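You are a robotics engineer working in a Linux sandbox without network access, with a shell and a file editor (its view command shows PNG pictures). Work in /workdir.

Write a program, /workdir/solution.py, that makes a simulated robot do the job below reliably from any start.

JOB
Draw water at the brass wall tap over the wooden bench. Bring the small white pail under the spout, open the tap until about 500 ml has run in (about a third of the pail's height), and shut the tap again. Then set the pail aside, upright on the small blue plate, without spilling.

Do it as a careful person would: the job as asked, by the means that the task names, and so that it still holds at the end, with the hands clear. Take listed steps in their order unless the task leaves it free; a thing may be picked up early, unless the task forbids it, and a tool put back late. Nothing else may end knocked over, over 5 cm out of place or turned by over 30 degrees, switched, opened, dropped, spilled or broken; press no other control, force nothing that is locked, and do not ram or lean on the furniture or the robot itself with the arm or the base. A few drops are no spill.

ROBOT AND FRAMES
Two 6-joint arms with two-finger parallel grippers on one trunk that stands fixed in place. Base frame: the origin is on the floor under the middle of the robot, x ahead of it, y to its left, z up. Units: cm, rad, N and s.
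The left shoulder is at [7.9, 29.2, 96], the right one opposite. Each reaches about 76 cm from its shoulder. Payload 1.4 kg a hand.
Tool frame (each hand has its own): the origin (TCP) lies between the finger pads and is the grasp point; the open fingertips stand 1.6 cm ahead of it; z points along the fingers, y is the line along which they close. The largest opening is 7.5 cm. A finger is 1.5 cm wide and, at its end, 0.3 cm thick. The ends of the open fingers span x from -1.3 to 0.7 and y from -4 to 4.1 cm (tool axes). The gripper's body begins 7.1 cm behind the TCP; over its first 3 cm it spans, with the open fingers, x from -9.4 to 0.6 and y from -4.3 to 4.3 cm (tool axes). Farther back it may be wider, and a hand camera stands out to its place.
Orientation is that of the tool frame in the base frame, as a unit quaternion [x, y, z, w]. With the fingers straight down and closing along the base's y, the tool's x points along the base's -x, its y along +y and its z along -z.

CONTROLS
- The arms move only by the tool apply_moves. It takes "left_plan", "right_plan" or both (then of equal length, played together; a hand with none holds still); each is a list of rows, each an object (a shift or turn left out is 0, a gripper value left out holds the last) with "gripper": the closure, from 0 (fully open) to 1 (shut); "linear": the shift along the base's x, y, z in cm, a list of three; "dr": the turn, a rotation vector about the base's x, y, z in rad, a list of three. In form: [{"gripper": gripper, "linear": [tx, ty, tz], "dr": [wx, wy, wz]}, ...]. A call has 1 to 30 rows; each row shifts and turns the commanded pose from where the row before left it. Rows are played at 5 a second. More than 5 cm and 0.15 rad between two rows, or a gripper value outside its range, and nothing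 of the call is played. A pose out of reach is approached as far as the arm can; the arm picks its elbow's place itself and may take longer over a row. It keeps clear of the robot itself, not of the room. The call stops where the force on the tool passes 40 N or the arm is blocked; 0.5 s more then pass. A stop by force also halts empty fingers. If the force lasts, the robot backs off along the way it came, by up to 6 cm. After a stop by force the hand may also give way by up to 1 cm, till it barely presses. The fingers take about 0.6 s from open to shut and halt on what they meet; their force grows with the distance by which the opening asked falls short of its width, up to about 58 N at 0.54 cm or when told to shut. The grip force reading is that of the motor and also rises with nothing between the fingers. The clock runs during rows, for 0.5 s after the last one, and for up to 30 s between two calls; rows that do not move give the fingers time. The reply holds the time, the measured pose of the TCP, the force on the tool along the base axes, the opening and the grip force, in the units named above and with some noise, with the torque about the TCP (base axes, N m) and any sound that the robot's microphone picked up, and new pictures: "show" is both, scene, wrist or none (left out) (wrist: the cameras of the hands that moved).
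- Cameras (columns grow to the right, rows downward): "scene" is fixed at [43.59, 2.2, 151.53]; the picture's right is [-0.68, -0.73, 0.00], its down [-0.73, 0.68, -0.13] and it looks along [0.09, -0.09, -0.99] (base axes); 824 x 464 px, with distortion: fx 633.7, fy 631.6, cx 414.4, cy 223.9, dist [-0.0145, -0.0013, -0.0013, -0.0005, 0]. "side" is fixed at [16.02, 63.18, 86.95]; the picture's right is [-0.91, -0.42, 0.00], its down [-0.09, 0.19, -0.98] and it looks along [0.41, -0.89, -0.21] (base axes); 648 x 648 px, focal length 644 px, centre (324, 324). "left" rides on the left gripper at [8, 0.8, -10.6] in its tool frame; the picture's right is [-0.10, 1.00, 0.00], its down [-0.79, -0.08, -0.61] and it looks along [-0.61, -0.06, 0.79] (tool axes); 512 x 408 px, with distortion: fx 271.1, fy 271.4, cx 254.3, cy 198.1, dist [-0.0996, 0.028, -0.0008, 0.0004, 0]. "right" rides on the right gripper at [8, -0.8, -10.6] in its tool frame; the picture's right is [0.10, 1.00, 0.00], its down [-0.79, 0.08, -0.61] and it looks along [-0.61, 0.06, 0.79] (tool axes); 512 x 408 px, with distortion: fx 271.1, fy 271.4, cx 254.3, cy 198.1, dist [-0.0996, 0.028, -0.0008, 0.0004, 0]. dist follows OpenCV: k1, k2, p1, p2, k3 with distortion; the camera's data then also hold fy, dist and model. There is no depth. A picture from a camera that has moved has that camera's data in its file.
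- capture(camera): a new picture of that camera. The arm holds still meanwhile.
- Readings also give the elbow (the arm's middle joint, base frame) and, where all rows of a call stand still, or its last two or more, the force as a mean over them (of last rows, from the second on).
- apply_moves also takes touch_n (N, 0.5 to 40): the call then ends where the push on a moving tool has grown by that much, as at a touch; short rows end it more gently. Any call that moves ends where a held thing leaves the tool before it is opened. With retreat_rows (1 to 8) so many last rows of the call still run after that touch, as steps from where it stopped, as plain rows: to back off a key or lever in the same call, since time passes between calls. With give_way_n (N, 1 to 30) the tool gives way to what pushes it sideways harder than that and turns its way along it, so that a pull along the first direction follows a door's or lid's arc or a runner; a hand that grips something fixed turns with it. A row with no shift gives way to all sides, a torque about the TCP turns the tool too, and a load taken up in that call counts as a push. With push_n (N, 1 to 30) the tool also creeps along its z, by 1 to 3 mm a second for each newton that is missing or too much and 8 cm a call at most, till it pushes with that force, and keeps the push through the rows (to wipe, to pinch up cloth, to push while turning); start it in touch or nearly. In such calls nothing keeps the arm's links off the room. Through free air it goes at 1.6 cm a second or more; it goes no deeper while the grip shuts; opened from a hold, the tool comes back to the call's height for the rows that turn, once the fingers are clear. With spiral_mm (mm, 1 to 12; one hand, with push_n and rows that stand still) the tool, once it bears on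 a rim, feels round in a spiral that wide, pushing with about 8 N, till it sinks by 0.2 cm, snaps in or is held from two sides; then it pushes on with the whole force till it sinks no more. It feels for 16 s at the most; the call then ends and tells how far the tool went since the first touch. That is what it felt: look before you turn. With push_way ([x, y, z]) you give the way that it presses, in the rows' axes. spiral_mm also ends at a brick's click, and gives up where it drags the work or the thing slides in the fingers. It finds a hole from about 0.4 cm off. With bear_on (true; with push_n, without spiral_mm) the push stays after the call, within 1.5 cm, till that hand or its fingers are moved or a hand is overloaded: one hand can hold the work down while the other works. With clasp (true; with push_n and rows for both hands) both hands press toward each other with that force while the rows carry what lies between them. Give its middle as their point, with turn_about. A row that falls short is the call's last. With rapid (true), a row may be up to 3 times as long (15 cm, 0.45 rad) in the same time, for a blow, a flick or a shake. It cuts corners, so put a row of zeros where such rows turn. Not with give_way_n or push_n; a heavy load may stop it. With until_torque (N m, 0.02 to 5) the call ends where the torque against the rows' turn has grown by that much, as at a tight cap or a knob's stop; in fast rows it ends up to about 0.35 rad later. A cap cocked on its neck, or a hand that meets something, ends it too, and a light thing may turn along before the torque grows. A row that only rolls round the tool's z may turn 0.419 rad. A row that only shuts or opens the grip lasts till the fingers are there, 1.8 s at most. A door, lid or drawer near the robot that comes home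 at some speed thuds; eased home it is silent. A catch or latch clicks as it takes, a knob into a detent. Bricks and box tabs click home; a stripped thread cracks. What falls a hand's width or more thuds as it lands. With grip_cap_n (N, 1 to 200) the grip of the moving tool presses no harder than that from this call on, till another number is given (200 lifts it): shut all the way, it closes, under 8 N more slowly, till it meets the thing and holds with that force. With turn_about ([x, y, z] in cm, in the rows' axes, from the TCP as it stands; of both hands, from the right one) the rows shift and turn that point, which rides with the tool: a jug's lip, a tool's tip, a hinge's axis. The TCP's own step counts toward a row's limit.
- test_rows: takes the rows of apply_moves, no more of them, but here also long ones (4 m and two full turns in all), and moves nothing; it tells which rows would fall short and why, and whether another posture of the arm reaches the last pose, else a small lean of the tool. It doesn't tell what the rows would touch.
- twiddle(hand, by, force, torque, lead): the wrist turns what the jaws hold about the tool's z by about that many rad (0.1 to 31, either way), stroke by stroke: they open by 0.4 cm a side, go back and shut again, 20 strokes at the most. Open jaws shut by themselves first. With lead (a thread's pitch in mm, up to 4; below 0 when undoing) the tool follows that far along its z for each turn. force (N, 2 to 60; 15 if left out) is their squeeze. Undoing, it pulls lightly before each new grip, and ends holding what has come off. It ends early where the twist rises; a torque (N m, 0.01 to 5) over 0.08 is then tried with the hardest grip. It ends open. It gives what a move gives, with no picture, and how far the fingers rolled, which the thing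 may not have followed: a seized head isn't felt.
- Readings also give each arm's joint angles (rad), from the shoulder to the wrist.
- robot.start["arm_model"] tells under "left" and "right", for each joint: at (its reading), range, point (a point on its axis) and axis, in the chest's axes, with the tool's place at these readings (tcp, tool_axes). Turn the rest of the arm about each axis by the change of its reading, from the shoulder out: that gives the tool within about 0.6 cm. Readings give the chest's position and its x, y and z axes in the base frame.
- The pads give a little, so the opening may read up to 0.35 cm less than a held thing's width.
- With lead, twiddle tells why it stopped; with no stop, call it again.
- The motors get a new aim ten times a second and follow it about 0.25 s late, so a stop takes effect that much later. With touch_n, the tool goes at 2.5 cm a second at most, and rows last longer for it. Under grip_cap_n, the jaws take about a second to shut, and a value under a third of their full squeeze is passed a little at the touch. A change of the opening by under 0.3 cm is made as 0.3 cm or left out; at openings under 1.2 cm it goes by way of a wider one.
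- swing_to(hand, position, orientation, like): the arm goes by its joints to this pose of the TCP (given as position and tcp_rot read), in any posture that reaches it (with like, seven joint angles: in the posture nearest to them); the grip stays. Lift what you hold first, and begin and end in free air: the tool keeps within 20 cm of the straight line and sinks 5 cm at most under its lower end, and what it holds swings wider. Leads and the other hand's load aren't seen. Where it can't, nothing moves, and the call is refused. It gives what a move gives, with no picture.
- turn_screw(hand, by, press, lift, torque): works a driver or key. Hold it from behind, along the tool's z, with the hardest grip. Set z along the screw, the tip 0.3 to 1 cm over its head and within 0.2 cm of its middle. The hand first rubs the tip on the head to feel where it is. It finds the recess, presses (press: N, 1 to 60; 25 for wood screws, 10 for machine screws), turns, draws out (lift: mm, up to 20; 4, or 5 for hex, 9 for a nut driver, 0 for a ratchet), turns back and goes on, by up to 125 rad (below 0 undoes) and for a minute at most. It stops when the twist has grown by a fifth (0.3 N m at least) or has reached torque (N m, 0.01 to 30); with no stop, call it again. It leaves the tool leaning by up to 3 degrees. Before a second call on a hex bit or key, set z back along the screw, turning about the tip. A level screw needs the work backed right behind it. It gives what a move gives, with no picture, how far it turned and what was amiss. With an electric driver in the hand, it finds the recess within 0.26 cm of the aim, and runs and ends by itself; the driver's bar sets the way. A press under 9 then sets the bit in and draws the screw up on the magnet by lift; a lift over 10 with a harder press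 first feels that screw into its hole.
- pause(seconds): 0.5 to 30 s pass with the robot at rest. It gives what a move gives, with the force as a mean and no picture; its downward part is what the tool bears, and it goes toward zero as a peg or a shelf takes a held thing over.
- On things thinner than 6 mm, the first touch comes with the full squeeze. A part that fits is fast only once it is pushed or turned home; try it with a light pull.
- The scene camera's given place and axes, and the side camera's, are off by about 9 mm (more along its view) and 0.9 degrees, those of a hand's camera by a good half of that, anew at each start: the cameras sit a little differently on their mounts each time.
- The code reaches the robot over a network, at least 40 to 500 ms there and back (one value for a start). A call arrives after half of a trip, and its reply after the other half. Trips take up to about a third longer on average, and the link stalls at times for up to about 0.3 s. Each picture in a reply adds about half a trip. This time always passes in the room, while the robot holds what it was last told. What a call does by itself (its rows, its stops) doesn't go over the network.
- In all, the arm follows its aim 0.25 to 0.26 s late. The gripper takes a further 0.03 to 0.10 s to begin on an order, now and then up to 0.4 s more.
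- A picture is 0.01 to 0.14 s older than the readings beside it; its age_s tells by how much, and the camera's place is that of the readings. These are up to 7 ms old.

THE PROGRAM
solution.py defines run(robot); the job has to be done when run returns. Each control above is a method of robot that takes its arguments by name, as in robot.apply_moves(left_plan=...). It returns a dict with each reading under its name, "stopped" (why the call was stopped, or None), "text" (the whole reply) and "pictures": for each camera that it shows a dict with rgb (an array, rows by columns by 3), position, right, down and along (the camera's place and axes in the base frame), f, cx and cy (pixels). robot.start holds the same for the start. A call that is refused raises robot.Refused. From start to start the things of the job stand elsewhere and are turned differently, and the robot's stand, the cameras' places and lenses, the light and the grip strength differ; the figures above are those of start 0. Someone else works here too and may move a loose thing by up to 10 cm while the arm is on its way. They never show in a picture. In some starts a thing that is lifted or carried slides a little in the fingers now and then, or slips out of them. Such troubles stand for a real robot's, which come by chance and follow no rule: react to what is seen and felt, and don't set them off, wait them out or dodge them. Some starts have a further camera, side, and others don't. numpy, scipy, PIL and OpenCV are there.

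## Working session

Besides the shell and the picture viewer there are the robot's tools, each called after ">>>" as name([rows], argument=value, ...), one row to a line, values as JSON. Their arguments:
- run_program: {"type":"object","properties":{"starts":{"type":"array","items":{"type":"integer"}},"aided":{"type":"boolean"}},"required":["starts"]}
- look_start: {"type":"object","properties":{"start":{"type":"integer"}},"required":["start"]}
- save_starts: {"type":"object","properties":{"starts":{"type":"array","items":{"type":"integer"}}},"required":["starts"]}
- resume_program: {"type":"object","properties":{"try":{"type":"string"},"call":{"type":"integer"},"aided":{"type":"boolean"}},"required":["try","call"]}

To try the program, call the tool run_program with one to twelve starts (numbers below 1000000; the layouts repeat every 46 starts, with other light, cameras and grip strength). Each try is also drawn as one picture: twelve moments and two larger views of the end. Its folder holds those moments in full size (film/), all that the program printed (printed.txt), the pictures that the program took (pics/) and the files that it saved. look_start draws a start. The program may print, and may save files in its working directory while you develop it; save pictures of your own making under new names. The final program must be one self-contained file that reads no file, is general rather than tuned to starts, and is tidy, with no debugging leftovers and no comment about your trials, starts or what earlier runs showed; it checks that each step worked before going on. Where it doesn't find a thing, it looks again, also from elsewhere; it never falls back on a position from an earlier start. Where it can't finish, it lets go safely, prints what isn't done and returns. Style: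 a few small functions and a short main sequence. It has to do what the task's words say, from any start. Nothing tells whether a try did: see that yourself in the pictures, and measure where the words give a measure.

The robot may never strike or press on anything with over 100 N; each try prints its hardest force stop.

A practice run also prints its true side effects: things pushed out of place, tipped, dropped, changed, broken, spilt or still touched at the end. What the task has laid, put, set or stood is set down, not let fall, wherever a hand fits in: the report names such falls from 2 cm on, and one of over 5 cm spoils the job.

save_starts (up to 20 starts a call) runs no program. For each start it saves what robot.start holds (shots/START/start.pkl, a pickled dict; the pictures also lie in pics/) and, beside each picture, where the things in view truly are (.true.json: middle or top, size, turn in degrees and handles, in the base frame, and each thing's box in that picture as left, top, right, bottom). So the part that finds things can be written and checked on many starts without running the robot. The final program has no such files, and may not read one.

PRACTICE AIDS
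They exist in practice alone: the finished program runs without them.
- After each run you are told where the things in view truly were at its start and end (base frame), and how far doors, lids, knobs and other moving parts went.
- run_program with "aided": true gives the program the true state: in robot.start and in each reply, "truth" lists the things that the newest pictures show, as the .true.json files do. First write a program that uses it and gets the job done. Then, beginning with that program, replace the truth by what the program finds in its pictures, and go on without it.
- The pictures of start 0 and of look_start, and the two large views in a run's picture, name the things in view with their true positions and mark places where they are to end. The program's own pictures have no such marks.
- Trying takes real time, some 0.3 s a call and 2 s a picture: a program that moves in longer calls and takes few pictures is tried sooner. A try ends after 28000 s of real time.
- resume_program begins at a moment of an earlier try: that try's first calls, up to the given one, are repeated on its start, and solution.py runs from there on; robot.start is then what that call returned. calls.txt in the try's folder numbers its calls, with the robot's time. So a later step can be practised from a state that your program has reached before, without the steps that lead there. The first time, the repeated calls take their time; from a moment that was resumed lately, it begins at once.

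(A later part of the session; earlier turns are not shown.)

>>> run_program(starts=[6,8,9,12,23,26,32,43,41,15,39,13], aided=true)

```text
start 6: the program ran to its end; ended at 383 s after 218 calls; force stops 0; side effects: none; picture: runs/047_start6/film.png
truly, at the start (base frame, cm): small berry pail middle [51.3, -20.3, 52.0], turned -171.0 degrees; side plate middle [47.4, 11.8, 46.2], turned -18.0 degrees; shower flow control middle [63.9, -17.5, 104.0], turned to 0.0 degrees (shut 0.0, open 90.0); shower heat control middle [63.9, -42.5, 104.0], turned to 0.0 degrees (shut 0.0, open 180.0); tap head middle [64.1, 5.0, 73.5], turned to 0.0 degrees (shut 0.0, open 85.0)
truly, at the end (base frame, cm): small berry pail middle [48.3, 10.8, 52.7], turned -124.0 degrees; side plate middle [48.4, 10.9, 46.2], turned -15.0 degrees; shower flow control middle [63.9, -17.5, 104.0], turned to 0.0 degrees (shut 0.0, open 90.0); shower heat control middle [63.9, -42.5, 104.0], turned to 0.0 degrees (shut 0.0, open 180.0); tap head middle [64.1, 5.0, 73.5], turned to -0.0 degrees (shut 0.0, open 85.0)
truly, parts that move: shower flow control turns from 0 (shut) to 90 (open) degrees: 0 at the start, 0 to 0 on the way, 0 at the end; shower heat control turns from 0 (shut) to 180 (open) degrees: 0 at the start, 0 to 0 on the way, 0 at the end; tap head turns from 0 (shut) to 85 (open) degrees: 0 at the start, 0 to 30.8 on the way, -0 at the end
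TROUBLE 16.2 the pail is not where it was
LEVEL FAULT 50 carry<fill lean 0 volume 0 width 1.09 -> 0.0
TROUBLE 94.7 the pail slipped out of the fingers
TROUBLE 144.0 the pail has slid too far in the fingers
LEVEL head -1.6
LEVEL 11.9 s, timed 276, gauge 282 (0.118) lean 10
LEVEL head -1.6
LEVEL 21.6 s, timed 501, gauge 501 (0.098) lean 1
LEVEL 21.6 s, timed 501, gauge 518 (0.123) lean 2
LEVEL off 0.5 lean 1.7
About 501 ml drawn; the tap is shut; the pail stands on the plate.

real 561 s, cpu 32 s, 156 MB

start 8: the program ran to its end; ended at 328 s after 191 calls; force stops 0; side effects: none; picture: runs/047_start8/film.png
truly, at the start (base frame, cm): small berry pail middle [43.2, -20.5, 52.0], turned -97.0 degrees; side plate middle [48.6, 19.8, 46.2], turned -26.0 degrees; shower flow control middle [63.9, -17.5, 104.0], turned to 0.0 degrees (shut 0.0, open 90.0); tap head middle [64.1, 5.0, 73.5], turned to 0.0 degrees (shut 0.0, open 85.0); shower heat control middle [63.9, -42.5, 104.0], turned to 0.0 degrees (shut 0.0, open 180.0)
truly, at the end (base frame, cm): small berry pail middle [49.3, 17.2, 52.7], turned -42.0 degrees; side plate middle [49.3, 17.3, 46.2], turned -3.0 degrees; shower flow control middle [63.9, -17.5, 104.0], turned to 0.0 degrees (shut 0.0, open 90.0); shower heat control middle [63.9, -42.5, 104.0], turned to 0.0 degrees (shut 0.0, open 180.0); tap head middle [64.1, 5.0, 73.5], turned to -0.0 degrees (shut 0.0, open 85.0)
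truly, parts that move: shower flow control turns from 0 (shut) to 90 (open) degrees: 0 at the start, 0 to 0 on the way, 0 at the end; tap head turns from 0 (shut) to 85 (open) degrees: 0 at the start, 0 to 30.6 on the way, -0 at the end; shower heat control turns from 0 (shut) to 180 (open) degrees: 0 at the start, 0 to 0 on the way, 0 at the end
LEVEL head 0.6
LEVEL 12.2 s, timed 283, gauge 297 (0.113) lean 11
LEVEL head 0.0
LEVEL 21.7 s, timed 503, gauge 506 (0.103) lean 2
LEVEL FAULT 151 carry<serve lean 1 volume 503 width 0.59 -> 0.0
TROUBLE 258.3 the pail slipped out of the fingers
LEVEL 21.7 s, timed 503, gauge 529 (0.130) lean 1
LEVEL off 0.2 lean 1.3
About 503 ml drawn; the tap is shut; the pail stands on the plate.

real 496 s, cpu 24 s, 157 MB

start 9: the program ran to its end; ended at 383 s after 204 calls; force stops 0; side effects: none; picture: runs/047_start9/film.png
truly, at the start (base frame, cm): small berry pail middle [41.7, -17.6, 52.0], turned -29.0 degrees; side plate middle [45.5, 16.4, 46.2], turned 85.0 degrees; shower flow control middle [63.9, -17.5, 104.0], turned to 0.0 degrees (shut 0.0, open 90.0); tap head middle [64.1, 5.0, 73.5], turned to 0.0 degrees (shut 0.0, open 85.0); shower heat control middle [63.9, -42.5, 104.0], turned to 0.0 degrees (shut 0.0, open 180.0)
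truly, at the end (base frame, cm): small berry pail middle [44.2, 17.0, 52.7], turned 55.0 degrees; side plate middle [44.2, 17.1, 46.2], turned 95.0 degrees; shower flow control middle [63.9, -17.5, 104.0], turned to 0.0 degrees (shut 0.0, open 90.0); shower heat control middle [63.9, -42.5, 104.0], turned to 0.0 degrees (shut 0.0, open 180.0)
truly, parts that move: shower flow control turns from 0 (shut) to 90 (open) degrees: 0 at the start, 0 to 0 on the way, 0 at the end; tap head turns from 0 (shut) to 85 (open) degrees: 0 at the start, 0 to 31.1 on the way, -0 at the end; shower heat control turns from 0 (shut) to 180 (open) degrees: 0 at the start, 0 to 0 on the way, 0 at the end
LEVEL FAULT 89 pause lean 14 volume 0 width 0.79 -> 0.24
LEVEL head 1.6
LEVEL 14.1 s, timed 327, gauge 329 (0.122) lean 8
LEVEL head 1.1
TROUBLE 241.7 the left arm stopped: stopped in row 8 (left hand): the arm was blocked; the commanded pose is now the measured one
TROUBLE 251.7 the left arm stopped: stopped in row 3 (left hand): the arm was blocked; the commanded pose is now the measured one
TROUBLE 301.4 the left arm stopped: stopped in row 4 (left hand): the held thing left the tool; the commanded pose is now the measured one
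LEVEL 21.5 s, timed 499, gauge 518 (0.144) lean 2
LEVEL off 0.8 lean 2.1
About 499 ml drawn; the tap is shut; the pail stands on the plate.

real 565 s, cpu 22 s, 156 MB

start 12: the program ran to its end; ended at 312 s after 179 calls; force stops 0; side effects: none; picture: runs/047_start12/film.png
truly, at the start (base frame, cm): small berry pail middle [44.9, -7.3, 52.0], turned 151.0 degrees; side plate middle [43.2, 23.7, 46.2], turned -13.0 degrees; shower flow control middle [63.9, -17.5, 104.0], turned to 0.0 degrees (shut 0.0, open 90.0); tap head middle [64.1, 5.0, 73.5], turned to 0.0 degrees (shut 0.0, open 85.0)
truly, at the end (base frame, cm): small berry pail middle [43.6, 23.3, 52.7], turned 170.0 degrees; side plate middle [43.5, 23.5, 46.2], turned -13.0 degrees; shower flow control middle [63.9, -17.5, 104.0], turned to 0.0 degrees (shut 0.0, open 90.0)
truly, parts that move: shower flow control turns from 0 (shut) to 90 (open) degrees: 0 at the start, 0 to 0 on the way, 0 at the end; tap head turns from 0 (shut) to 85 (open) degrees: 0 at the start, 0 to 30.2 on the way, -0 at the end
LEVEL head 1.1
LEVEL 12.2 s, timed 283, gauge 282 (0.133) lean 11
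LEVEL head 0.6
LEVEL FAULT 108 hold<fill lean 6 volume 508 width 0.83 -> 0.0
LEVEL held up 113 hold<fill<work
TROUBLE 196.2 the pail slipped out of the fingers
LEVEL 21.9 s, timed 508, gauge 501 (0.150) lean 1
LEVEL off 0.3 lean 1.4
About 508 ml drawn; the tap is shut; the pail stands on the plate.

real 454 s, cpu 20 s, 155 MB

start 23: the program ran to its end; ended at 379 s after 216 calls; force stops 0; side effects: none; picture: runs/047_start23/film.png
truly, at the start (base frame, cm): small berry pail middle [48.4, -13.9, 52.0], turned 101.0 degrees; side plate middle [45.9, 7.6, 46.2], turned -160.0 degrees; shower flow control middle [63.9, -22.5, 104.0], turned to 0.0 degrees (shut 0.0, open 90.0); tap head middle [64.1, 0.0, 73.5], turned to 0.0 degrees (shut 0.0, open 85.0); shower heat control middle [63.9, -47.5, 104.0], turned to 0.0 degrees (shut 0.0, open 180.0)
truly, at the end (base frame, cm): small berry pail middle [45.9, 7.0, 52.7], turned 141.0 degrees; side plate middle [45.7, 7.3, 46.2], turned -159.0 degrees; shower flow control middle [63.9, -22.5, 104.0], turned to 0.0 degrees (shut 0.0, open 90.0); shower heat control middle [63.9, -47.5, 104.0], turned to 0.0 degrees (shut 0.0, open 180.0)
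truly, parts that move: shower flow control turns from 0 (shut) to 90 (open) degrees: 0 at the start, 0 to 0 on the way, 0 at the end; tap head turns from 0 (shut) to 85 (open) degrees: 0 at the start, 0 to 29.1 on the way, -0 at the end; shower heat control turns from 0 (shut) to 180 (open) degrees: 0 at the start, 0 to 0 on the way, 0 at the end
TROUBLE 17.5 the pail is not where it was
LEVEL FAULT 64 hold<carry<fill lean 16 volume 0 width 1.09 -> 0.0
TROUBLE 121.3 the pail slipped out of the fingers
LEVEL head 1.0
LEVEL 12.4 s, timed 288, gauge 282 (0.091) lean 13
LEVEL head 1.6
LEVEL 21.0 s, timed 487, gauge 452 (0.076) lean 1
LEVEL 21.0 s, timed 487, gauge 446 (0.117) lean 1
LEVEL off 0.8 lean 0.9
About 487 ml drawn; the tap is shut; the pail stands on the plate.

real 544 s, cpu 33 s, 157 MB

start 26: the program ran to its end; ended at 409 s after 221 calls; force stops 0; side effects: none; picture: runs/047_start26/film.png
truly, at the start (base frame, cm): small berry pail middle [55.0, -26.1, 52.0], turned 6.0 degrees; side plate middle [42.2, 3.6, 46.2], turned 37.0 degrees; shower flow control middle [63.9, -27.5, 104.0], turned to 0.0 degrees (shut 0.0, open 90.0); tap head middle [64.1, -5.0, 73.5], turned to 0.0 degrees (shut 0.0, open 85.0)
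truly, at the end (base frame, cm): small berry pail middle [41.4, 3.2, 52.7], turned 82.0 degrees; side plate middle [41.4, 3.5, 46.2], turned 38.0 degrees; shower flow control middle [63.9, -27.5, 104.0], turned to 0.0 degrees (shut 0.0, open 90.0); tap head middle [64.1, -5.0, 73.5], turned to -0.0 degrees (shut 0.0, open 85.0)
truly, parts that move: shower flow control turns from 0 (shut) to 90 (open) degrees: 0 at the start, 0 to 0 on the way, 0 at the end; tap head turns from 0 (shut) to 85 (open) degrees: 0 at the start, 0 to 30.2 on the way, -0 at the end; shower heat control turns from 0 (shut) to 180 (open) degrees: 0 at the start, 0 to 0 on the way, 0 at the end
LEVEL head 0.4
LEVEL 12.5 s, timed 290, gauge 287 (0.085) lean 11
LEVEL head -0.3
TROUBLE 233.4 the left arm stopped: stopped in row 8 (left hand): the arm was blocked; the commanded pose is now the measured one
LEVEL FAULT 147 hold<carry<serve lean 14 volume 501 width 1.09 -> 0.0
TROUBLE 272.9 the pail slipped out of the fingers
LEVEL 21.6 s, timed 501, gauge 490 (0.107) lean 2
LEVEL off 0.5 lean 1.5
About 501 ml drawn; the tap is shut; the pail stands on the plate.

real 604 s, cpu 22 s, 154 MB

start 32: the program ran to its end; ended at 348 s after 209 calls; force stops 0; side effects: none; picture: runs/047_start32/film.png
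truly, at the start (base frame, cm): small berry pail middle [45.8, -22.8, 52.0], turned 28.0 degrees; side plate middle [46.0, 6.0, 46.2], turned 152.0 degrees; shower flow control middle [58.9, -22.5, 104.0], turned to 0.0 degrees (shut 0.0, open 90.0); tap head middle [59.1, 0.0, 73.5], turned to 0.0 degrees (shut 0.0, open 85.0); shower heat control middle [58.9, -47.5, 104.0], turned to 0.0 degrees (shut 0.0, open 180.0)
truly, at the end (base frame, cm): small berry pail middle [47.7, 7.0, 52.7], turned 97.0 degrees; side plate middle [47.8, 6.9, 46.2], turned 179.0 degrees; shower flow control middle [58.9, -22.5, 104.0], turned to 0.0 degrees (shut 0.0, open 90.0); shower heat control middle [58.9, -47.5, 104.0], turned to 0.0 degrees (shut 0.0, open 180.0); tap head middle [59.1, 0.0, 73.5], turned to -0.0 degrees (shut 0.0, open 85.0)
truly, parts that move: shower flow control turns from 0 (shut) to 90 (open) degrees: 0 at the start, 0 to 0 on the way, 0 at the end; tap head turns from 0 (shut) to 85 (open) degrees: 0 at the start, 0 to 31.2 on the way, -0 at the end; shower heat control turns from 0 (shut) to 180 (open) degrees: 0 at the start, 0 to 0 on the way, 0 at the end
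LEVEL head 0.0
LEVEL 11.9 s, timed 276, gauge 282 (0.114) lean 9
LEVEL head -0.0
LEVEL 21.5 s, timed 499, gauge 490 (0.086) lean 3
LEVEL FAULT 159 hold<serve lean 10 volume 499 width 0.97 -> 0.0
TROUBLE 263.2 the pail slipped out of the fingers
LEVEL 21.5 s, timed 499, gauge 501 (0.123) lean 2
LEVEL off 0.4 lean 1.7
About 499 ml drawn; the tap is shut; the pail stands on the plate.

real 468 s, cpu 27 s, 154 MB

start 43: the program ran to its end; ended at 298 s after 175 calls; force stops 0; side effects: none; picture: runs/047_start43/film.png
truly, at the start (base frame, cm): small berry pail middle [38.6, -12.0, 52.0], turned -92.0 degrees; side plate middle [46.3, 11.4, 46.2], turned 71.0 degrees; tap head middle [64.1, 0.0, 73.5], turned to 0.0 degrees (shut 0.0, open 85.0)
truly, at the end (base frame, cm): small berry pail middle [45.5, 11.6, 52.7], turned -67.0 degrees; side plate middle [45.5, 11.7, 46.2], turned 77.0 degrees
truly, parts that move: tap head turns from 0 (shut) to 85 (open) degrees: 0 at the start, 0 to 30.5 on the way, -0 at the end; shower flow control turns from 0 (shut) to 90 (open) degrees: 0 at the start, 0 to 0 on the way, 0 at the end
LEVEL head -0.6
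LEVEL 11.9 s, timed 276, gauge 287 (0.114) lean 11
LEVEL head -0.2
LEVEL 21.5 s, timed 499, gauge 484 (0.089) lean 2
LEVEL FAULT 116 carry<serve lean 3 volume 499 width 1.17 -> 0.0
TROUBLE 201.6 the pail slipped out of the fingers
LEVEL 21.5 s, timed 499, gauge 501 (0.125) lean 3
LEVEL off 0.7 lean 2.6
About 499 ml drawn; the tap is shut; the pail stands on the plate.

real 434 s, cpu 23 s, 155 MB

start 41: the program ran to its end; ended at 315 s after 186 calls; force stops 0; side effects: none; picture: runs/047_start41/film.png
truly, at the start (base frame, cm): small berry pail middle [54.5, -32.8, 52.0], turned 49.0 degrees; side plate middle [53.7, 9.9, 46.2], turned -32.0 degrees; shower flow control middle [68.9, -22.5, 104.0], turned to 0.0 degrees (shut 0.0, open 90.0); tap head middle [69.1, 0.0, 73.5], turned to 0.0 degrees (shut 0.0, open 85.0)
truly, at the end (base frame, cm): small berry pail middle [53.7, 9.3, 52.7], turned 114.0 degrees; side plate middle [53.9, 9.5, 46.2], turned -31.0 degrees; shower flow control middle [68.9, -22.5, 104.0], turned to 0.0 degrees (shut 0.0, open 90.0); shower heat control middle [68.9, -47.5, 104.0], turned to 0.0 degrees (shut 0.0, open 180.0)
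truly, parts that move: shower flow control turns from 0 (shut) to 90 (open) degrees: 0 at the start, 0 to 0 on the way, 0 at the end; tap head turns from 0 (shut) to 85 (open) degrees: 0 at the start, 0 to 31.6 on the way, -0 at the end; shower heat control turns from 0 (shut) to 180 (open) degrees: 0 at the start, 0 to 0 on the way, 0 at the end
LEVEL head 1.3
LEVEL 12.2 s, timed 283, gauge 308 (0.091) lean 10
LEVEL head 1.5
LEVEL 21.9 s, timed 508, gauge 523 (0.078) lean 2
LEVEL 21.9 s, timed 508, gauge 523 (0.104) lean 3
LEVEL off 0.7 lean 3.1
About 508 ml drawn; the tap is shut; the pail stands on the plate.

real 434 s, cpu 20 s, 154 MB

start 15: the program ran to its end; ended at 800 s after 535 calls; force stops 0; side effects: none; picture: runs/047_start15/film.png
truly, at the start (base frame, cm): small berry pail middle [46.4, -11.5, 52.0], turned 22.0 degrees; side plate middle [50.6, 23.8, 46.2], turned 70.0 degrees; shower flow control middle [68.9, -22.5, 104.0], turned to 0.0 degrees (shut 0.0, open 90.0)
truly, at the end (base frame, cm): small berry pail middle [57.3, 6.8, 52.0], turned 81.0 degrees; side plate middle [50.6, 23.8, 46.2], turned 70.0 degrees; shower flow control middle [68.9, -22.5, 104.0], turned to 0.0 degrees (shut 0.0, open 90.0)
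truly, parts that move: shower flow control turns from 0 (shut) to 90 (open) degrees: 0 at the start, 0 to 0 on the way, 0 at the end; tap head turns from 0 (shut) to 85 (open) degrees: 0 at the start, 0 to 29.6 on the way, -0 at the end
 391 hold<carry<serve<wor
LEVEL held up 398 hold<carry<serve<wor
LEVEL held up 405 hold<carry<serve<wor
LEVEL held up 412 hold<carry<serve<wor
TROUBLE 631.5 the pail did not get to its place
LEVEL held up 419 hold<carry<serve<wor
LEVEL held up 428 hold<carry<serve<wor
LEVEL held up 435 hold<carry<serve<wor
LEVEL held up 442 hold<carry<serve<wor
TROUBLE 673.0 the pail did not get to its place
LEVEL held up 449 hold<carry<serve<wor
LEVEL held up 456 hold<carry<serve<wor
LEVEL held up 463 hold<carry<serve<wor
LEVEL held up 470 hold<carry<serve<wor
TROUBLE 709.3 the pail did not get to its place
LEVEL held up 477 hold<carry<serve<wor
LEVEL held up 484 hold<carry<serve<wor
LEVEL held up 491 hold<carry<serve<wor
LEVEL held up 498 hold<carry<serve<wor
TROUBLE 745.6 the pail did not get to its place
LEVEL held up 505 hold<carry<serve<wor
LEVEL held up 512 hold<carry<serve<wor
LEVEL held up 519 hold<carry<serve<wor
LEVEL held up 526 hold<carry<serve<wor
TROUBLE 781.0 the pail did not get to its place
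About 503 ml drawn; the tap is shut; NOT DONE: the filled pail is not standing on the plate.

real 983 s, cpu 46 s, 159 MB

start 39: the program ran to its end; ended at 289 s after 173 calls; force stops 0; side effects: none; picture: runs/047_start39/film.png
truly, at the start (base frame, cm): small berry pail middle [54.0, -23.2, 52.0], turned 11.0 degrees; side plate middle [41.8, 12.5, 46.2], turned 55.0 degrees; shower flow control middle [63.9, -22.5, 104.0], turned to 0.0 degrees (shut 0.0, open 90.0); tap head middle [64.1, 0.0, 73.5], turned to 0.0 degrees (shut 0.0, open 85.0)
truly, at the end (base frame, cm): small berry pail middle [42.1, 11.3, 52.7], turned 22.0 degrees; side plate middle [42.2, 11.4, 46.2], turned 59.0 degrees; shower flow control middle [63.9, -22.5, 104.0], turned to 0.0 degrees (shut 0.0, open 90.0)
truly, parts that move: shower flow control turns from 0 (shut) to 90 (open) degrees: 0 at the start, 0 to 0 on the way, 0 at the end; tap head turns from 0 (shut) to 85 (open) degrees: 0 at the start, 0 to 30.9 on the way, -0 at the end
LEVEL FAULT 18 carry<fetch lean 0 volume 0 width 0.94 -> 0.0
TROUBLE 37.7 the pail slipped out of the fingers
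LEVEL head -0.7
LEVEL 11.7 s, timed 271, gauge 271 (0.123) lean 12
LEVEL head -0.3
LEVEL 21.5 s, timed 499, gauge 501 (0.095) lean 2
LEVEL 21.5 s, timed 499, gauge 501 (0.126) lean 2
LEVEL off 0.5 lean 2.1
About 499 ml drawn; the tap is shut; the pail stands on the plate.

real 401 s, cpu 22 s, 159 MB

start 13: the program ran to its end; ended at 333 s after 166 calls; force stops 0; side effects: none; picture: runs/047_start13/film.png
truly, at the start (base frame, cm): small berry pail middle [55.5, -6.3, 52.0], turned 101.0 degrees; side plate middle [46.4, 22.2, 46.2], turned -115.0 degrees; shower heat control middle [68.9, -47.5, 104.0], turned to 0.0 degrees (shut 0.0, open 180.0)
truly, at the end (base frame, cm): small berry pail middle [64.8, -7.6, 52.0], turned 80.0 degrees; side plate middle [46.4, 22.2, 46.2], turned -115.0 degrees; shower flow control middle [68.9, -22.5, 104.0], turned to 0.0 degrees (shut 0.0, open 90.0)
truly, parts that move: shower heat control turns from 0 (shut) to 180 (open) degrees: 0 at the start, 0 to 0 on the way, 0 at the end; shower flow control turns from 0 (shut) to 90 (open) degrees: 0 at the start, 0 to 0 on the way, 0 at the end; tap head turns from 0 (shut) to 85 (open) degrees: 0 at the start, 0 to 0 on the way, 0 at the end
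LEVEL held up 19 take<fetch<work
LEVEL held up 23 carry<fetch<work
TROUBLE 40.6 the pail was held up on its way
TROUBLE 70.6 the pail is out of the left hand's reach
TROUBLE 95.8 the pail is out of the left hand's reach
TROUBLE 120.9 the pail is out of the left hand's reach
TROUBLE 146.9 the pail is out of the left hand's reach
TROUBLE 171.5 the pail is out of the left hand's reach
TROUBLE 196.5 the pail is out of the left hand's reach
TROUBLE 221.5 the pail is out of the left hand's reach
TROUBLE 246.7 the pail is out of the left hand's reach
TROUBLE 271.9 the pail is out of the left hand's reach
TROUBLE 296.3 the pail is out of the left hand's reach
TROUBLE 321.0 the pail is out of the left hand's reach
About 0 ml drawn; the tap is shut; NOT DONE: the filled pail is not standing on the plate.

real 519 s, cpu 40 s, 150 MB
```

```bash
cd /workdir && cat p1.py p2.py dbg.py > solution.py && wc -l p1.py p2.py dbg.py fault.py && cat sh.sh && cat p2.py
```

```text
  203 p1.py
  532 p2.py
   63 dbg.py
   26 fault.py
  824 total
#!/bin/bash
# sh.sh run from to : compact log lines for calls in a range
awk -v a=$2 -v b=$3 '{n=($1=="LOOK"||$1=="TEXT"||$1=="HEAD")?$2:$1; if(n+0>0)c=n+0; if(c>=a&&c<=b)print}' runs/$1/log.txt | grep -v " watch<\| rest<\|stops so far" | sed -E 's/ +/ /g; s/\[ /[/g; s/ \]/]/g; s/ tips None//; s/anchor \[[^]]*\] //' | cut -c1-${4:-200}


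def find_fingertips(view, width):
    """How far the fingertips appear from where they belong, for a view placed in the tool frame; None if unclear."""
    expected = np.array([[0.7, side * (width / 2 + 0.15), 1.6] for side in (-1, 1)])
    rays = []
    for u, v in view.pixels(expected).round().astype(int) - 28:
        dark = view.light[v:v + 60, u:u + 56] < -0.6
        labels = cv2.connectedComponents(dark.astype(np.uint8))[1]
        rows, columns = np.nonzero(dark & np.isin(labels, labels[-1]))
        if len(rows) < 30 or rows.min() == 0 or np.sum(rows < rows.min() + 10) > 110:
            return None
        tip = np.array([u + columns[rows <= rows.min() + 1].mean(), v + rows.min()])
        rays.append(view.camera[:3, :3] @ np.r_[(tip - view.centre) / view.focal, 1])
    depths, miss = np.linalg.lstsq(np.c_[-rays[0], rays[1]], expected[1] - expected[0], rcond=None)[:2]
    shift = view.camera[:3, 3] + depths @ rays / 2 - expected.mean(0)
    return shift if norm(shift) < 2 and miss < 0.3 ** 2 else None


# ---------------------------------------------------------------- moving

LEAD, SLACK, REACH = 6.5, 2.7, 49.3     # see Hand.follow; the most that an arm stretches with ease
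SAG = np.array([(2.1, 0, 3.5), (0, -5.6, 0)]) / 500     # outward and upward shift, and turn, that bear 1 ml


def aim(position, heading, tilt):
    """A tool pose with the fingers swung up from straight down by tilt, toward heading."""
    return frame(position, (0, 0, heading)) @ frame(turn=(0, 180 - tilt, 0))


def change(start, end):
    """The shift and turn, about the base's axes, from one pose to another."""
    return np.r_[end[:3, 3] - start[:3, 3], turn_of(end @ inv(start))]


def changed(pose, by):
    return frame(pose[:3, 3] + by[:3], by[3:]) @ frame(turn=turn_of(pose))


def size(by):
    """The size of a change in cm, with three degrees counted as one."""
    return max(norm(by[:3]), norm(by[3:]) / 3)


class Hand:
    """One arm. fix is the true tool pose, and load the held pail's pose, each within the tool pose as read."""

    def __init__(self, job, side):
        self.job, self.side, self.sign = job, side, 1 if side == "left" else -1
        self.shoulder = np.array([7.9, 29.2 * self.sign])
        self.fix, self.load, self.borne, self.tips = np.eye(4), None, 0, []
        self.command, self.slack = self.read(), np.zeros(6)

    @property
    def width(self):
        return self.job.readings[self.side + "_grip_width"]

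    def read(self):
        turn = Rotation.from_quat(self.job.readings[self.side + "_tcp_rot"]).as_rotvec()
        return frame(self.job.readings[self.side + "_position"], np.degrees(turn))

    def stretch(self, pose):
        """How far the arm stretches for a tool pose, from the shoulder to the first joint of the wrist."""
        wrist = (pose @ (-4.4, 0, -16.6, 1))[:3] - (6, 30 * self.sign, 96)
        link = np.array([pose[:2, 2] @ wrist[:2] / norm(wrist[:2]), pose[2, 2]])
        return norm((norm(wrist[:2]) - 2, wrist[2]) - 7.4 * link / norm(link))

    def within_reach(self, pose):
        """A true tool pose, drawn back toward the shoulder where the arm would be stretched too far."""
        way, excess = self.shoulder - pose[:2, 3], max(self.stretch(pose @ inv(self.fix)) - REACH, 0)
        return frame((*(excess * way / norm(way)), 0)) @ pose

    def play(self, rows, **options):
        return self.job.note(self.job.robot.apply_moves(**{self.side + "_plan": rows}, **options))

    def grip(self, width):
        self.play([{"gripper": 1 - width / 7.5}])

    def follow(self, poses, pace=1.0, start=None):
        """Move the command as from start (else the pose as read) through these poses, easing in and out.

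        A laden arm that comes to rest over LEAD behind its command counts as blocked. So the command then drops back
        by some slack, too little to undo the joints' friction, and takes that slack up again in the next move.
        """
        before, lead = self.read(), change(self.read(), self.command)
        start = before if start is None else start
        way = np.array([change(start, pose) for pose in [start, *poses]])
        legs = np.diff(way, axis=0)
        effort = np.r_[0, np.cumsum(np.maximum(norm(legs[:, :3], axis=1) / 2.8, norm(legs[:, 3:], axis=1) / 5))]
        share = (1 - np.cos(np.linspace(0, np.pi, int(min(effort[-1] / pace + size(self.slack) / 2 + 3.5, 27))))) / 2
        way = np.transpose([np.interp(min(effort[-1], 26) * share, effort, column) for column in way.T])
        way, self.slack = way + np.outer(share, self.slack), np.zeros(6)
        worst = max((change(pose, changed(self.command, way[-1])) for pose in (before, poses[-1])), key=lambda by: norm(by[:3]))
        if self.load is not None and norm(worst[:3]) > LEAD:
            self.slack = worst * min(norm(worst[:3]) - LEAD, SLACK) / norm(worst[:3])
            way = np.r_[way, way[-1] - np.outer((0, 0, 0.5, 1), self.slack)]
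        turns = Rotation.from_rotvec(np.radians(way[:, 3:]))
        rows = zip(np.diff(way[:, :3], axis=0).tolist(), (turns[1:] * turns[:-1].inv()).as_rotvec().tolist())
        reply = self.play([{"linear": shift, "dr": turn} for shift, turn in rows])
        self.command = changed(self.read(), lead) if "out of reach" in reply["text"] else changed(self.command, way[-1])
        if reply["stopped"]:
            self.command, self.slack = self.read() if self.load is None else before, 0.7 * lead
        return reply["stopped"]

    def relax(self, pose=None):
        """Stop straining: take the command back to a pose, else to where the hand is."""
        self.slack = np.zeros(6)
        self.follow([self.read() if pose is None else pose], 0.25, self.command)

    def go(self, *poses, point=None, pace=1.0, within=1.5, tries=3):
        """Take a point of the hand through these true poses, make up for the arm's lag, and tell what is left."""
        poses = [pose @ inv(self.fix if point is None else point) for pose in poses]
        for _ in range(tries):
            stopped = self.follow(poses, pace)
            poses, miss = poses[-1:], size(change(self.read(), poses[-1]))
            if miss < within:
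                break
            if stopped:
                raise Trouble(f"the {self.side} arm stopped: {stopped}")
        return miss

    def bear(self):
        """Raise the command by as much as the water that has newly come into the pail weighs the arm down."""
        water = self.job.volume - self.borne
        if water > 60:
            outward = frame(turn=(0, 0, bearing(self.read()[:2, 3] - self.shoulder)))[:3, :3]
            self.follow([changed(self.read(), np.ravel(water * SAG @ outward.T))], 0.35)
            self.borne += water

    def bring(self, pose, stride):
        """Take the held pail to a pose in strides short enough for the soft arm; back off if it is held up."""
        self.bear()
        start = self.read() @ self.load
        way = change(start, pose)
        for share in np.linspace(0, 1, 2 + int(size(way) / stride))[1:]:
            if self.width < 0.1:
                raise Trouble("the pail slipped out of the fingers")
            command, step = self.command, changed(start, share * way)
            step[2, 3] += max(0, min(self.job.height(pose), 1) - self.job.height(step))
            if self.go(step, point=self.load, pace=0.35, within=0.6, tries=round(8 / stride)) > 1.2:
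                self.relax(command)
                return False
        return True

    def heading(self, place):
        """The way to face a place so that the arm is neither stretched nor cramped, and the hand misses the spout."""
        way = place[:2] - self.shoulder
        easy = bearing(way) + self.sign * np.clip(1.5 * (norm(way) - 46), -30, 22)
        return np.interp(norm(place[:2] - self.job.spout()), (10, 20), (max(easy, -8), easy))

    def watch(self, place, distance, aside=0):
        """Put the camera so far back from and above a place that it shows clear of the fingers."""
        way = place[:2] - self.shoulder
        back = norm(way) - np.clip(norm(way) - distance, 16, 42)
        above = max(distance, back)
        pose = frame(place, (0, 0, bearing(way) + aside)) @ aim((-back, 0, above), 0, 66 - bearing((back, above)))
        pose = pose @ frame((-8, 0, 10.6))
        if size(change(self.read() @ self.fix, pose)) > 3:
            self.go(pose, within=2.5)

    def rest(self):
        self.go(aim((30, 30 * self.sign, 88), 0, 10), within=3)

    def let_go(self):
        """Open the fingers and draw them back and up."""
        self.load, self.borne = None, 0
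        self.grip(4.5)
        self.go(frame((0, 0, 4)) @ self.read() @ self.fix @ frame((0, 0, -6)), pace=0.5)
        self.grip(7.5)


# ---------------------------------------------------------------- the job

STANDING, CARRIED = (9, 9, 1, 5, 5, 0.01), (2, 2, 1.5, 6, 6, 0.01)     # doubts about the pail's state
ANYWHERE = (22, 42)
HEADROOM = 61.0                                                        # the highest that the rim passes under the spout
WANTED, OPENING, FLOW = 495, 32, 23.2                                  # water in ml; turn of the tap; ml/s expected there


class Job:
    def __init__(self, robot):
        self.robot, self.readings = robot, robot.start
        self.left, self.right = Hand(self, "left"), Hand(self, "right")
        ring = lambda radius: [cylinder((0, 0, 0), (0, 0, 0), radius, True)]
        self.tap = Thing("tap", tap_parts(), EDGE, (64, 0, TAP_Z, 0, 0, 0), (15, 20, 0.01, 0.01, 0.01, 0.01))
        self.plate = Thing("plate", ring(PLATE_RADIUS), EDGE, (48, 0, PLATE_Z, 0, 0, 0), (22, 42, 0.01, 0.01, 0.01, 0.01))
        self.pail = Thing("pail", ring(RIM_RADIUS), RIDGE, (48, -5, BENCH_Z + PAIL_HEIGHT, 0, 0, 0), (22, 42, 0.4, 1, 1, 0.01))
        self.things, self.surveyed = [self.tap, self.plate, self.pail], np.eye(4)
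        self.seconds, self.flow, self.running, self.stoop, self.regrips = 0.0, FLOW, False, 0.0, 2

    @property
    def volume(self):
        return self.seconds * self.flow

    def note(self, reply):
        """Keep a reply's readings, and follow the held pail: as its curved wall slides out, the fingers close up."""
        widths = self.left.width, self.right.width
        self.readings = reply
        for hand, width in zip((self.left, self.right), widths):
            if hand.load is not None:
                hand.load = hand.load @ frame((0, 0, 4 * (hand.width - width)))
                pose = hand.read() @ hand.load
                self.pail.state, self.pail.doubt = np.r_[pose[:3, 3], turn_of(pose)], np.array(CARRIED)
        return reply

    def other(self, hand):
        return self.left if hand is self.right else self.right

    def look(self, hand, things, sway=2.5):
        """Take a picture with this hand's camera and learn from it where these things and the hand are."""
        picture = hand.play([{"linear": [0, 0, 0]}], show="wrist")["pictures"][hand.side]
        axes = Rotation.from_matrix(np.transpose([picture["right"], picture["down"], picture["along"]]))
        mount = inv(hand.read()) @ frame(picture["position"], np.degrees(axes.as_rotvec()))
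        view = View(picture, mount)
        shift = find_fingertips(view, hand.width) if 3 < hand.width < 7 else None
        view.shift = shift
        hand.tips += [] if shift is None else [shift]
        mount = frame(-np.median(hand.tips or [np.zeros(3)], axis=0)) @ mount
        view.camera = hand.read() @ hand.fix @ mount
        view.seen = recognise(view, things, [1.0] * 3 + [sway] * 3)
        hand.fix = inv(hand.read()) @ view.camera @ inv(mount)
        for thing in view.seen:
            thing.doubt[:2] = np.minimum(thing.doubt[:2], 0.01 if thing is self.tap else 9)
        return view

    def survey(self):
        """Find the three things; seen together they also tell how the right hand's camera is truly turned."""
        self.left.rest()
        self.pail.doubt[:2] = self.plate.doubt[:2] = ANYWHERE
        seen, most = set(), 0
        for place in ((50, -10, 55), (55, 5, 60), (42, -25, 52), (42, 10, 50)):
            self.right.watch(np.array(place), 38)
            view = self.look(self.right, self.things, 4)
            seen.update(view.seen)
            if len(view.seen) > most:
                most, self.surveyed = len(view.seen), self.right.fix
            if len(seen) == 3:
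                return
        raise Trouble("tap, plate and pail were not all found")

    def see(self, landmark, skip=0):
        """Get the pail and a landmark into one picture of the right hand's, from other places too if need be."""
        for distance, aside in ((27, 10), (30, 25), (32, -10), (40, 5))[skip:]:
            self.right.fix = self.surveyed
            self.right.watch(0.6 * self.pail.at + 0.4 * landmark.at, distance, aside)
            view = self.look(self.right, self.things, 0.2)
            if self.pail in view.seen and landmark in view.seen:
                if self.left.load is not None:
                    self.left.load = inv(self.left.read()) @ frame(self.pail.at, self.pail.state[3:])
                return view
        raise Trouble(f"the pail was not seen with the {landmark.name}")

    def spout(self):
        return (self.tap.at + SPOUT)[:2]

    def on_bench(self):
        """Whether the pail, if it stands, stands clear of the plate."""
        return norm(self.pail.at[:2] - self.plate.at[:2]) > PLATE_RADIUS + BASE_RADIUS + 1

    def before_spout(self, distance):
        return self.spout() + distance * np.array([-0.76, 0.65])

    def height(self, pose, margin=0.7):
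        """How far the pail in this pose is above bench and plate, with the plate's rim taken wider by a margin."""
        base = cylinder((0, 0, -PAIL_HEIGHT), (0, 0, -PAIL_HEIGHT), BASE_RADIUS, True) @ pose.T
        radii = np.array([6.1, 8.6, PLATE_RADIUS, 9]) + margin * np.array([-1, -1, 1, 3])
        floor = np.interp(norm(base[:, :2] - self.plate.at[:2], axis=1), radii, (WELL_Z, PLATE_Z, PLATE_Z, BENCH_Z))
        return np.min(base[:, 2] - floor)

    def standing(self, hand, place, lean=0, margin=0):
        """The pail's pose with its mouth over a place, leant toward the spout, and its base just touching."""
        way = self.spout() - place
        pose = (frame((*place, 0), lean * np.cross((0, 0, 1), (*way, 0)) / norm(way))
                @ frame(turn=(0, 0, hand.heading(place) + 0.5 * lean)))
        return frame((0, 0, -self.height(pose, margin))) @ pose

    def carried(self, hand, place):
        """The pail's pose when carried at a place: low, and where room is short ducking under the spout."""
        gap = norm(place - self.spout())
        for lean in np.linspace(0, np.interp(gap, (3.5, 4.8, 8, 13), (0, 27, 27, 0)), 15):
            pose = self.standing(hand, place, lean, np.clip(gap / 7, 0.7, 2))
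            room = HEADROOM + RIM_RADIUS * np.sin(np.radians(lean)) - pose[2, 3]
            if room > 1.95 or hand.stretch(pose @ inv(hand.load)) > REACH:
                break
        tight = min(room / 2 - 0.15, 1.2) - self.stoop
        return frame((0, 0, np.interp(gap, (4, 5.2, 8.4, 12), (1.2, tight, tight, 2.5)))) @ pose

    def hold(self, goal, landmark, within=1):
        """Bring the pail to a pose, and correct it till the right hand's camera shows it there."""
        for ease in (0, 0, 0.5, 1):
            pose, place = goal(), landmark.at.copy()
            if not self.left.bring(pose, 1.5 if self.volume else 3):
                self.stoop = min(self.stoop + 0.4, 0.8)
            self.see(landmark)
            if size(change(self.left.read() @ self.left.load, frame(landmark.at - place) @ pose)) < within + ease:
                return
        raise Trouble("the pail did not get to its place")

    def carry(self, hand, place):
        """Carry the pail to a place on a spiral round the spout, in legs that shorten toward it."""
        start, end = (complex(*(point - self.spout())) for point in (self.pail.at[:2], place))
        spiral = np.log(end / start)
        for share in np.linspace(0, 1, 2 + int(abs(spiral) / 0.27))[1:]:
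            step = start * np.exp(share * spiral)
            goal = lambda: self.carried(hand, self.spout() + (step.real, step.imag))
            if hand is self.left and abs(step) < 11:
                self.hold(goal, self.tap)
            elif hand.width < 0.45 and self.regrips and self.on_bench():
                self.regrips -= 1
                self.set_down(hand, self.pail.at[:2].copy())
                raise Trouble("the pail has slid too far in the fingers")
            elif not hand.bring(goal(), 3):
                raise Trouble("the pail was held up on its way")

    def pinch(self, hand, shift, tilt):
        """A tool pose near the place where this hand pinches the pail's wall."""
        pail = frame(self.pail.at, self.pail.state[3:]) @ frame(turn=(0, 0, hand.heading(self.pail.at)))
        return pail @ frame((1.7, 6.3 * hand.sign, -2.4), (-5.7 * hand.sign, 0, 0)) @ aim(shift, 0, tilt)

    def approach(self, hand):
        """Come down over the pail, following it with the hand's camera till it keeps its place."""
        self.other(hand).rest()
        hand.grip(6)
        for height in (13, 7, 7, 7):
            if self.on_bench():
                self.pail.state[2:], self.pail.doubt[2:5] = (BENCH_Z + PAIL_HEIGHT, 0, 0, 0), (0.3, 1, 1)
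            before = self.pail.at.copy()
            shy = np.interp(norm(before[:2] - self.spout()), (0, 12), (3, 0))
            hand.go(hand.within_reach(self.pinch(hand, (-4 - shy, (shy - 2) * hand.sign, height), 28)), within=1)
            if self.pail not in self.look(hand, self.things).seen:
                break
            if height < 10 and norm(self.pail.at - before) < 1.5:
                return
        raise Trouble("the pail is not where it was")

    def take(self, hand):
        """Pinch the pail's wall and lift it; the fingers' gap tells if the rim lies too deep or too shallow in them."""
        self.approach(hand)
        if hand.stretch(self.pinch(hand, (0, 0, 0), 58) @ inv(hand.fix)) > REACH + 1:
            raise Trouble(f"the pail is out of the {hand.side} hand's reach")
        if size(change(hand.read(), hand.command)) > 2.5:
            hand.command = hand.read()
        if hand.go(self.pinch(hand, (-2, 0, 4.1), 52), self.pinch(hand, (0, 0, 0), 58), pace=0.6, within=0.7) > 0.7:
            hand.relax()
        for tries_left in (2, 1, 0):
            hand.grip(0)
            if 0.72 < hand.width < 1.6 or hand.width < 0.1 or not tries_left:
                break
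            rise = frame((0, 0, 0.8 * np.sign(hand.width - 1)))
            hand.grip(5)
            hand.go(rise @ hand.read() @ hand.fix, pace=0.4, within=0.35)
        if not 0.4 < hand.width < 1.6:
            raise Trouble("the fingers missed the pail's rim")
        hand.load = inv(hand.read()) @ frame(self.pail.at, self.pail.state[3:]) @ frame(turn=(0, 0, hand.heading(self.pail.at)))
        hand.bring(self.carried(hand, self.pail.at[:2]), 3)

    def set_down(self, hand, place):
        """Lower the pail till it stands at a place close below it, and take the hand away."""
        hand.follow([frame((0, 0, -1.5)) @ self.standing(hand, place) @ inv(hand.load)], pace=0.15)
        hand.relax()
        self.pail.state, self.pail.doubt = np.r_[self.standing(hand, place)[:3, 3], 0, 0, 0], np.array(STANDING)
        hand.let_go()
        hand.rest()

    def free_spot(self):
        """The place on the bench nearest to the pail where either hand can pinch it."""
        x, y = np.meshgrid(self.tap.at[0] + np.arange(-25, -5), np.arange(-35, 25))
        spots = np.c_[x.ravel(), y.ravel()]
        away = lambda place: norm(spots - place[:2], axis=1)
        lack = np.max([away(self.left.shoulder) - 52, away(self.right.shoulder) - 56,
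                       18.5 - away(self.plate.at), 16 - away(self.spout()), 0 * x.ravel()], axis=0)
        return spots[np.argmin(30 * lack + away(self.pail.at))]

    def fetch(self):
        """Get the pail into the left hand; the right hand first passes it over if it stands too far off."""
        if norm(self.pail.at[:2] - self.left.shoulder) > 57 and norm(self.pail.at[:2] - self.spout()) > 8:
            self.take(self.right)
            self.carry(self.right, self.free_spot())
            self.set_down(self.right, self.pail.at[:2].copy())
        self.take(self.left)

    def grasp_tap(self):
        """Pinch the end of the tap's front rod."""
        hand, cross = self.right, frame(self.tap.at, self.tap.state[3:])
        hand.grip(4.5)
        for back, above, sway in ((11, 1, 2.5), (7, 0.5, 0.5)):
            hand.go(cross @ aim((-back, 0, above), 0, 72), within=0.8)
            if not self.look(hand, [self.tap], sway).seen:
                raise Trouble("the tap was not seen between the fingers")
        hand.go(frame(self.tap.at, self.tap.state[3:]) @ aim((-3.4, 0, 0.2), 0, 72), pace=0.4, within=0.3)
        hand.grip(0)
        if not 0.6 < hand.width < 1.5:
            raise Trouble("the fingers missed the tap")

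    def work_tap(self, seconds):
        """Let the water run for so long, press the tap shut against its stop and let go."""
        self.grasp_tap()
        hand, angle, held = self.right, self.tap.state[5], self.right.read()
        axis = (held @ inv(held @ hand.fix) @ frame(self.tap.at))[:3, 3]
        swing = lambda to: frame(axis, (0, 0, to - angle)) @ frame(-axis) @ held
        self.running, opening, began = True, OPENING if seconds else angle, self.readings["clock"]
        left_over = lambda: began + seconds - self.readings["clock"]
        stopped = hand.follow([swing(to) for to in np.linspace(angle, opening, 5)[1:]])
        hand.play([{"linear": [0, 0, 0]}], show="wrist")  # DEBUG
        while left_over() > 0.4 and self.left.width > 0.1 and not stopped:
            self.note(self.robot.pause(seconds=float(np.clip(left_over() - 0.3, 0.5, 1.2))))
        self.seconds += seconds - left_over() if seconds else 0
        closing = [swing(to) for to in np.linspace(opening, 0, 5)[1:]] + [frame((0, 1.2, 0)) @ swing(-6)]
        for _ in range(3):
            stopped = hand.follow(closing, start=None if stopped else swing(opening))
            if not stopped:
                break
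        hand.follow([swing(-2)], start=closing[-1])
        self.tap.state[5] = 0
        hand.let_go()

    def check_shut(self):
        """See from above how the tap's cross stands, and shut the tap again till it is back in its place."""
        for _ in range(3):
            self.right.fix = self.surveyed
            self.right.watch(self.tap.at + 0.75 * SPOUT, 27)
            self.tap.doubt[5] = 20
            seen = self.look(self.right, self.things, 0.2).seen
            self.tap.doubt[5] = 0.01
            print("LEVEL head %.1f" % self.tap.state[5])  # DEBUG
            if self.tap in seen and self.tap.state[5] < 4:
                self.tap.state[5], self.running = 0, False
                return
            self.work_tap(0)
        raise Trouble("the tap did not shut")

    def measure(self, landmark):
        """Check the timed volume against the water line, and correct the tap's flow where two views tell against it."""
        amounts = []
        for skip in range(3):
            view = self.see(landmark, skip)
            amount, lean = gauge(view, self.pail), norm(self.pail.state[3:5])
            print("LEVEL %.1f s, timed %.0f, gauge %.0f (%.3f) lean %.0f" % (self.seconds, self.volume, amount, view.water[0], lean))  # DEBUG
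            if abs(amount - self.volume) < (0.1 + lean / 60) * self.volume:
                return
            if any(abs(amount - other) < 0.1 * other for other in amounts):
                self.flow = amount / self.seconds
                return
            amounts.append(amount)
        print("The water line is unclear; going by the time that the tap ran.")

    def fill(self):
        """Hold the pail under the spout, leant clear of the right hand, and draw in goes, measuring after each."""
        hand, place = self.left, self.before_spout(3.5)
        if norm(self.pail.at[:2] - self.spout()) > 10:
            self.carry(hand, self.before_spout(10))
        self.carry(hand, place)
        under = lambda: frame((0, 0, 1.6)) @ self.standing(hand, self.before_spout(3.2), -14, 1)
        for _ in range(4):
            if size(change(hand.read() @ hand.load, frame((0, 0, -1.6)) @ under())) > 2:
                self.hold(under, self.tap, 1.5)
            self.work_tap(min(WANTED - self.volume, 280) / self.flow)
            self.check_shut()
            if self.volume > 0.8 * WANTED:
                self.hold(lambda: self.carried(hand, place), self.tap)
            self.measure(self.tap)
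            if self.volume > 0.9 * WANTED:
                return
        raise Trouble("the water did not rise in the pail")

    def serve(self):
        """Carry the pail to the plate, after it if it has been moved, and stand it in its middle."""
        hand = self.left
        for _ in range(3):
            place = self.plate.at[:2].copy()
            if norm(place - self.spout()) > 10 > norm(self.pail.at[:2] - self.spout()):
                self.carry(hand, self.before_spout(10))
            self.carry(hand, self.plate.at[:2])
            self.see(self.plate)
            if norm(self.plate.at[:2] - self.pail.at[:2]) < 3:
                break
        self.hold(lambda: frame((0, 0, 1.2)) @ self.standing(hand, self.plate.at[:2]), self.plate)
        self.set_down(hand, self.plate.at[:2])

    def inspect(self):
        """Make sure that the pail stands upright in the middle of the plate, with its water."""
        self.measure(self.plate)
        off, lean = norm(self.pail.at[:2] - self.plate.at[:2]), norm(self.pail.state[3:5])
        print("LEVEL off %.1f lean %.1f" % (off, lean))  # DEBUG
        if off > 2 or lean > 7:
            raise Trouble("the pail does not stand upright on the plate")
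        if self.volume < 0.85 * WANTED:
            raise Trouble("the pail holds too little water")

    def secure(self):
        """Free each hand but a left one that holds the pail, and see that the tap is shut."""
        for hand in (self.right, self.left):
            if hand.width < 0.1 or hand.load is None and hand.width < 7:
                hand.let_go()
        if self.right.load is not None:
            self.set_down(self.right, self.pail.at[:2].copy())
        if self.running:
            self.check_shut()

    def work(self):
        """Do what is left of the job."""
        self.secure()
        if self.left.load is None:
            self.survey()
            self.fetch()
        if self.volume < 0.88 * WANTED:
            self.fill()
        self.serve()
        self.inspect()

    def leave(self):
        """Stand the pail where it is, if it is still held, and take both hands away."""
        if self.left.load is not None:
            self.set_down(self.left, self.pail.at[:2].copy())
        self.left.rest()
        self.right.rest()


def run(robot):
    job, done = Job(robot), False
    for _ in range(12):
        try:
            job.work()
            done = True
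            break
        except (Trouble, robot.Refused) as trouble:
            print("TROUBLE", job.readings["clock"], trouble)
    for step in (job.secure, job.leave):
        with suppress(Trouble, robot.Refused):
            step()
    print(f"About {job.volume:.0f} ml drawn; the tap", "may not be shut;" if job.running else "is shut;",
          "the pail stands on the plate." if done else "NOT DONE: the filled pail is not standing on the plate.")
```

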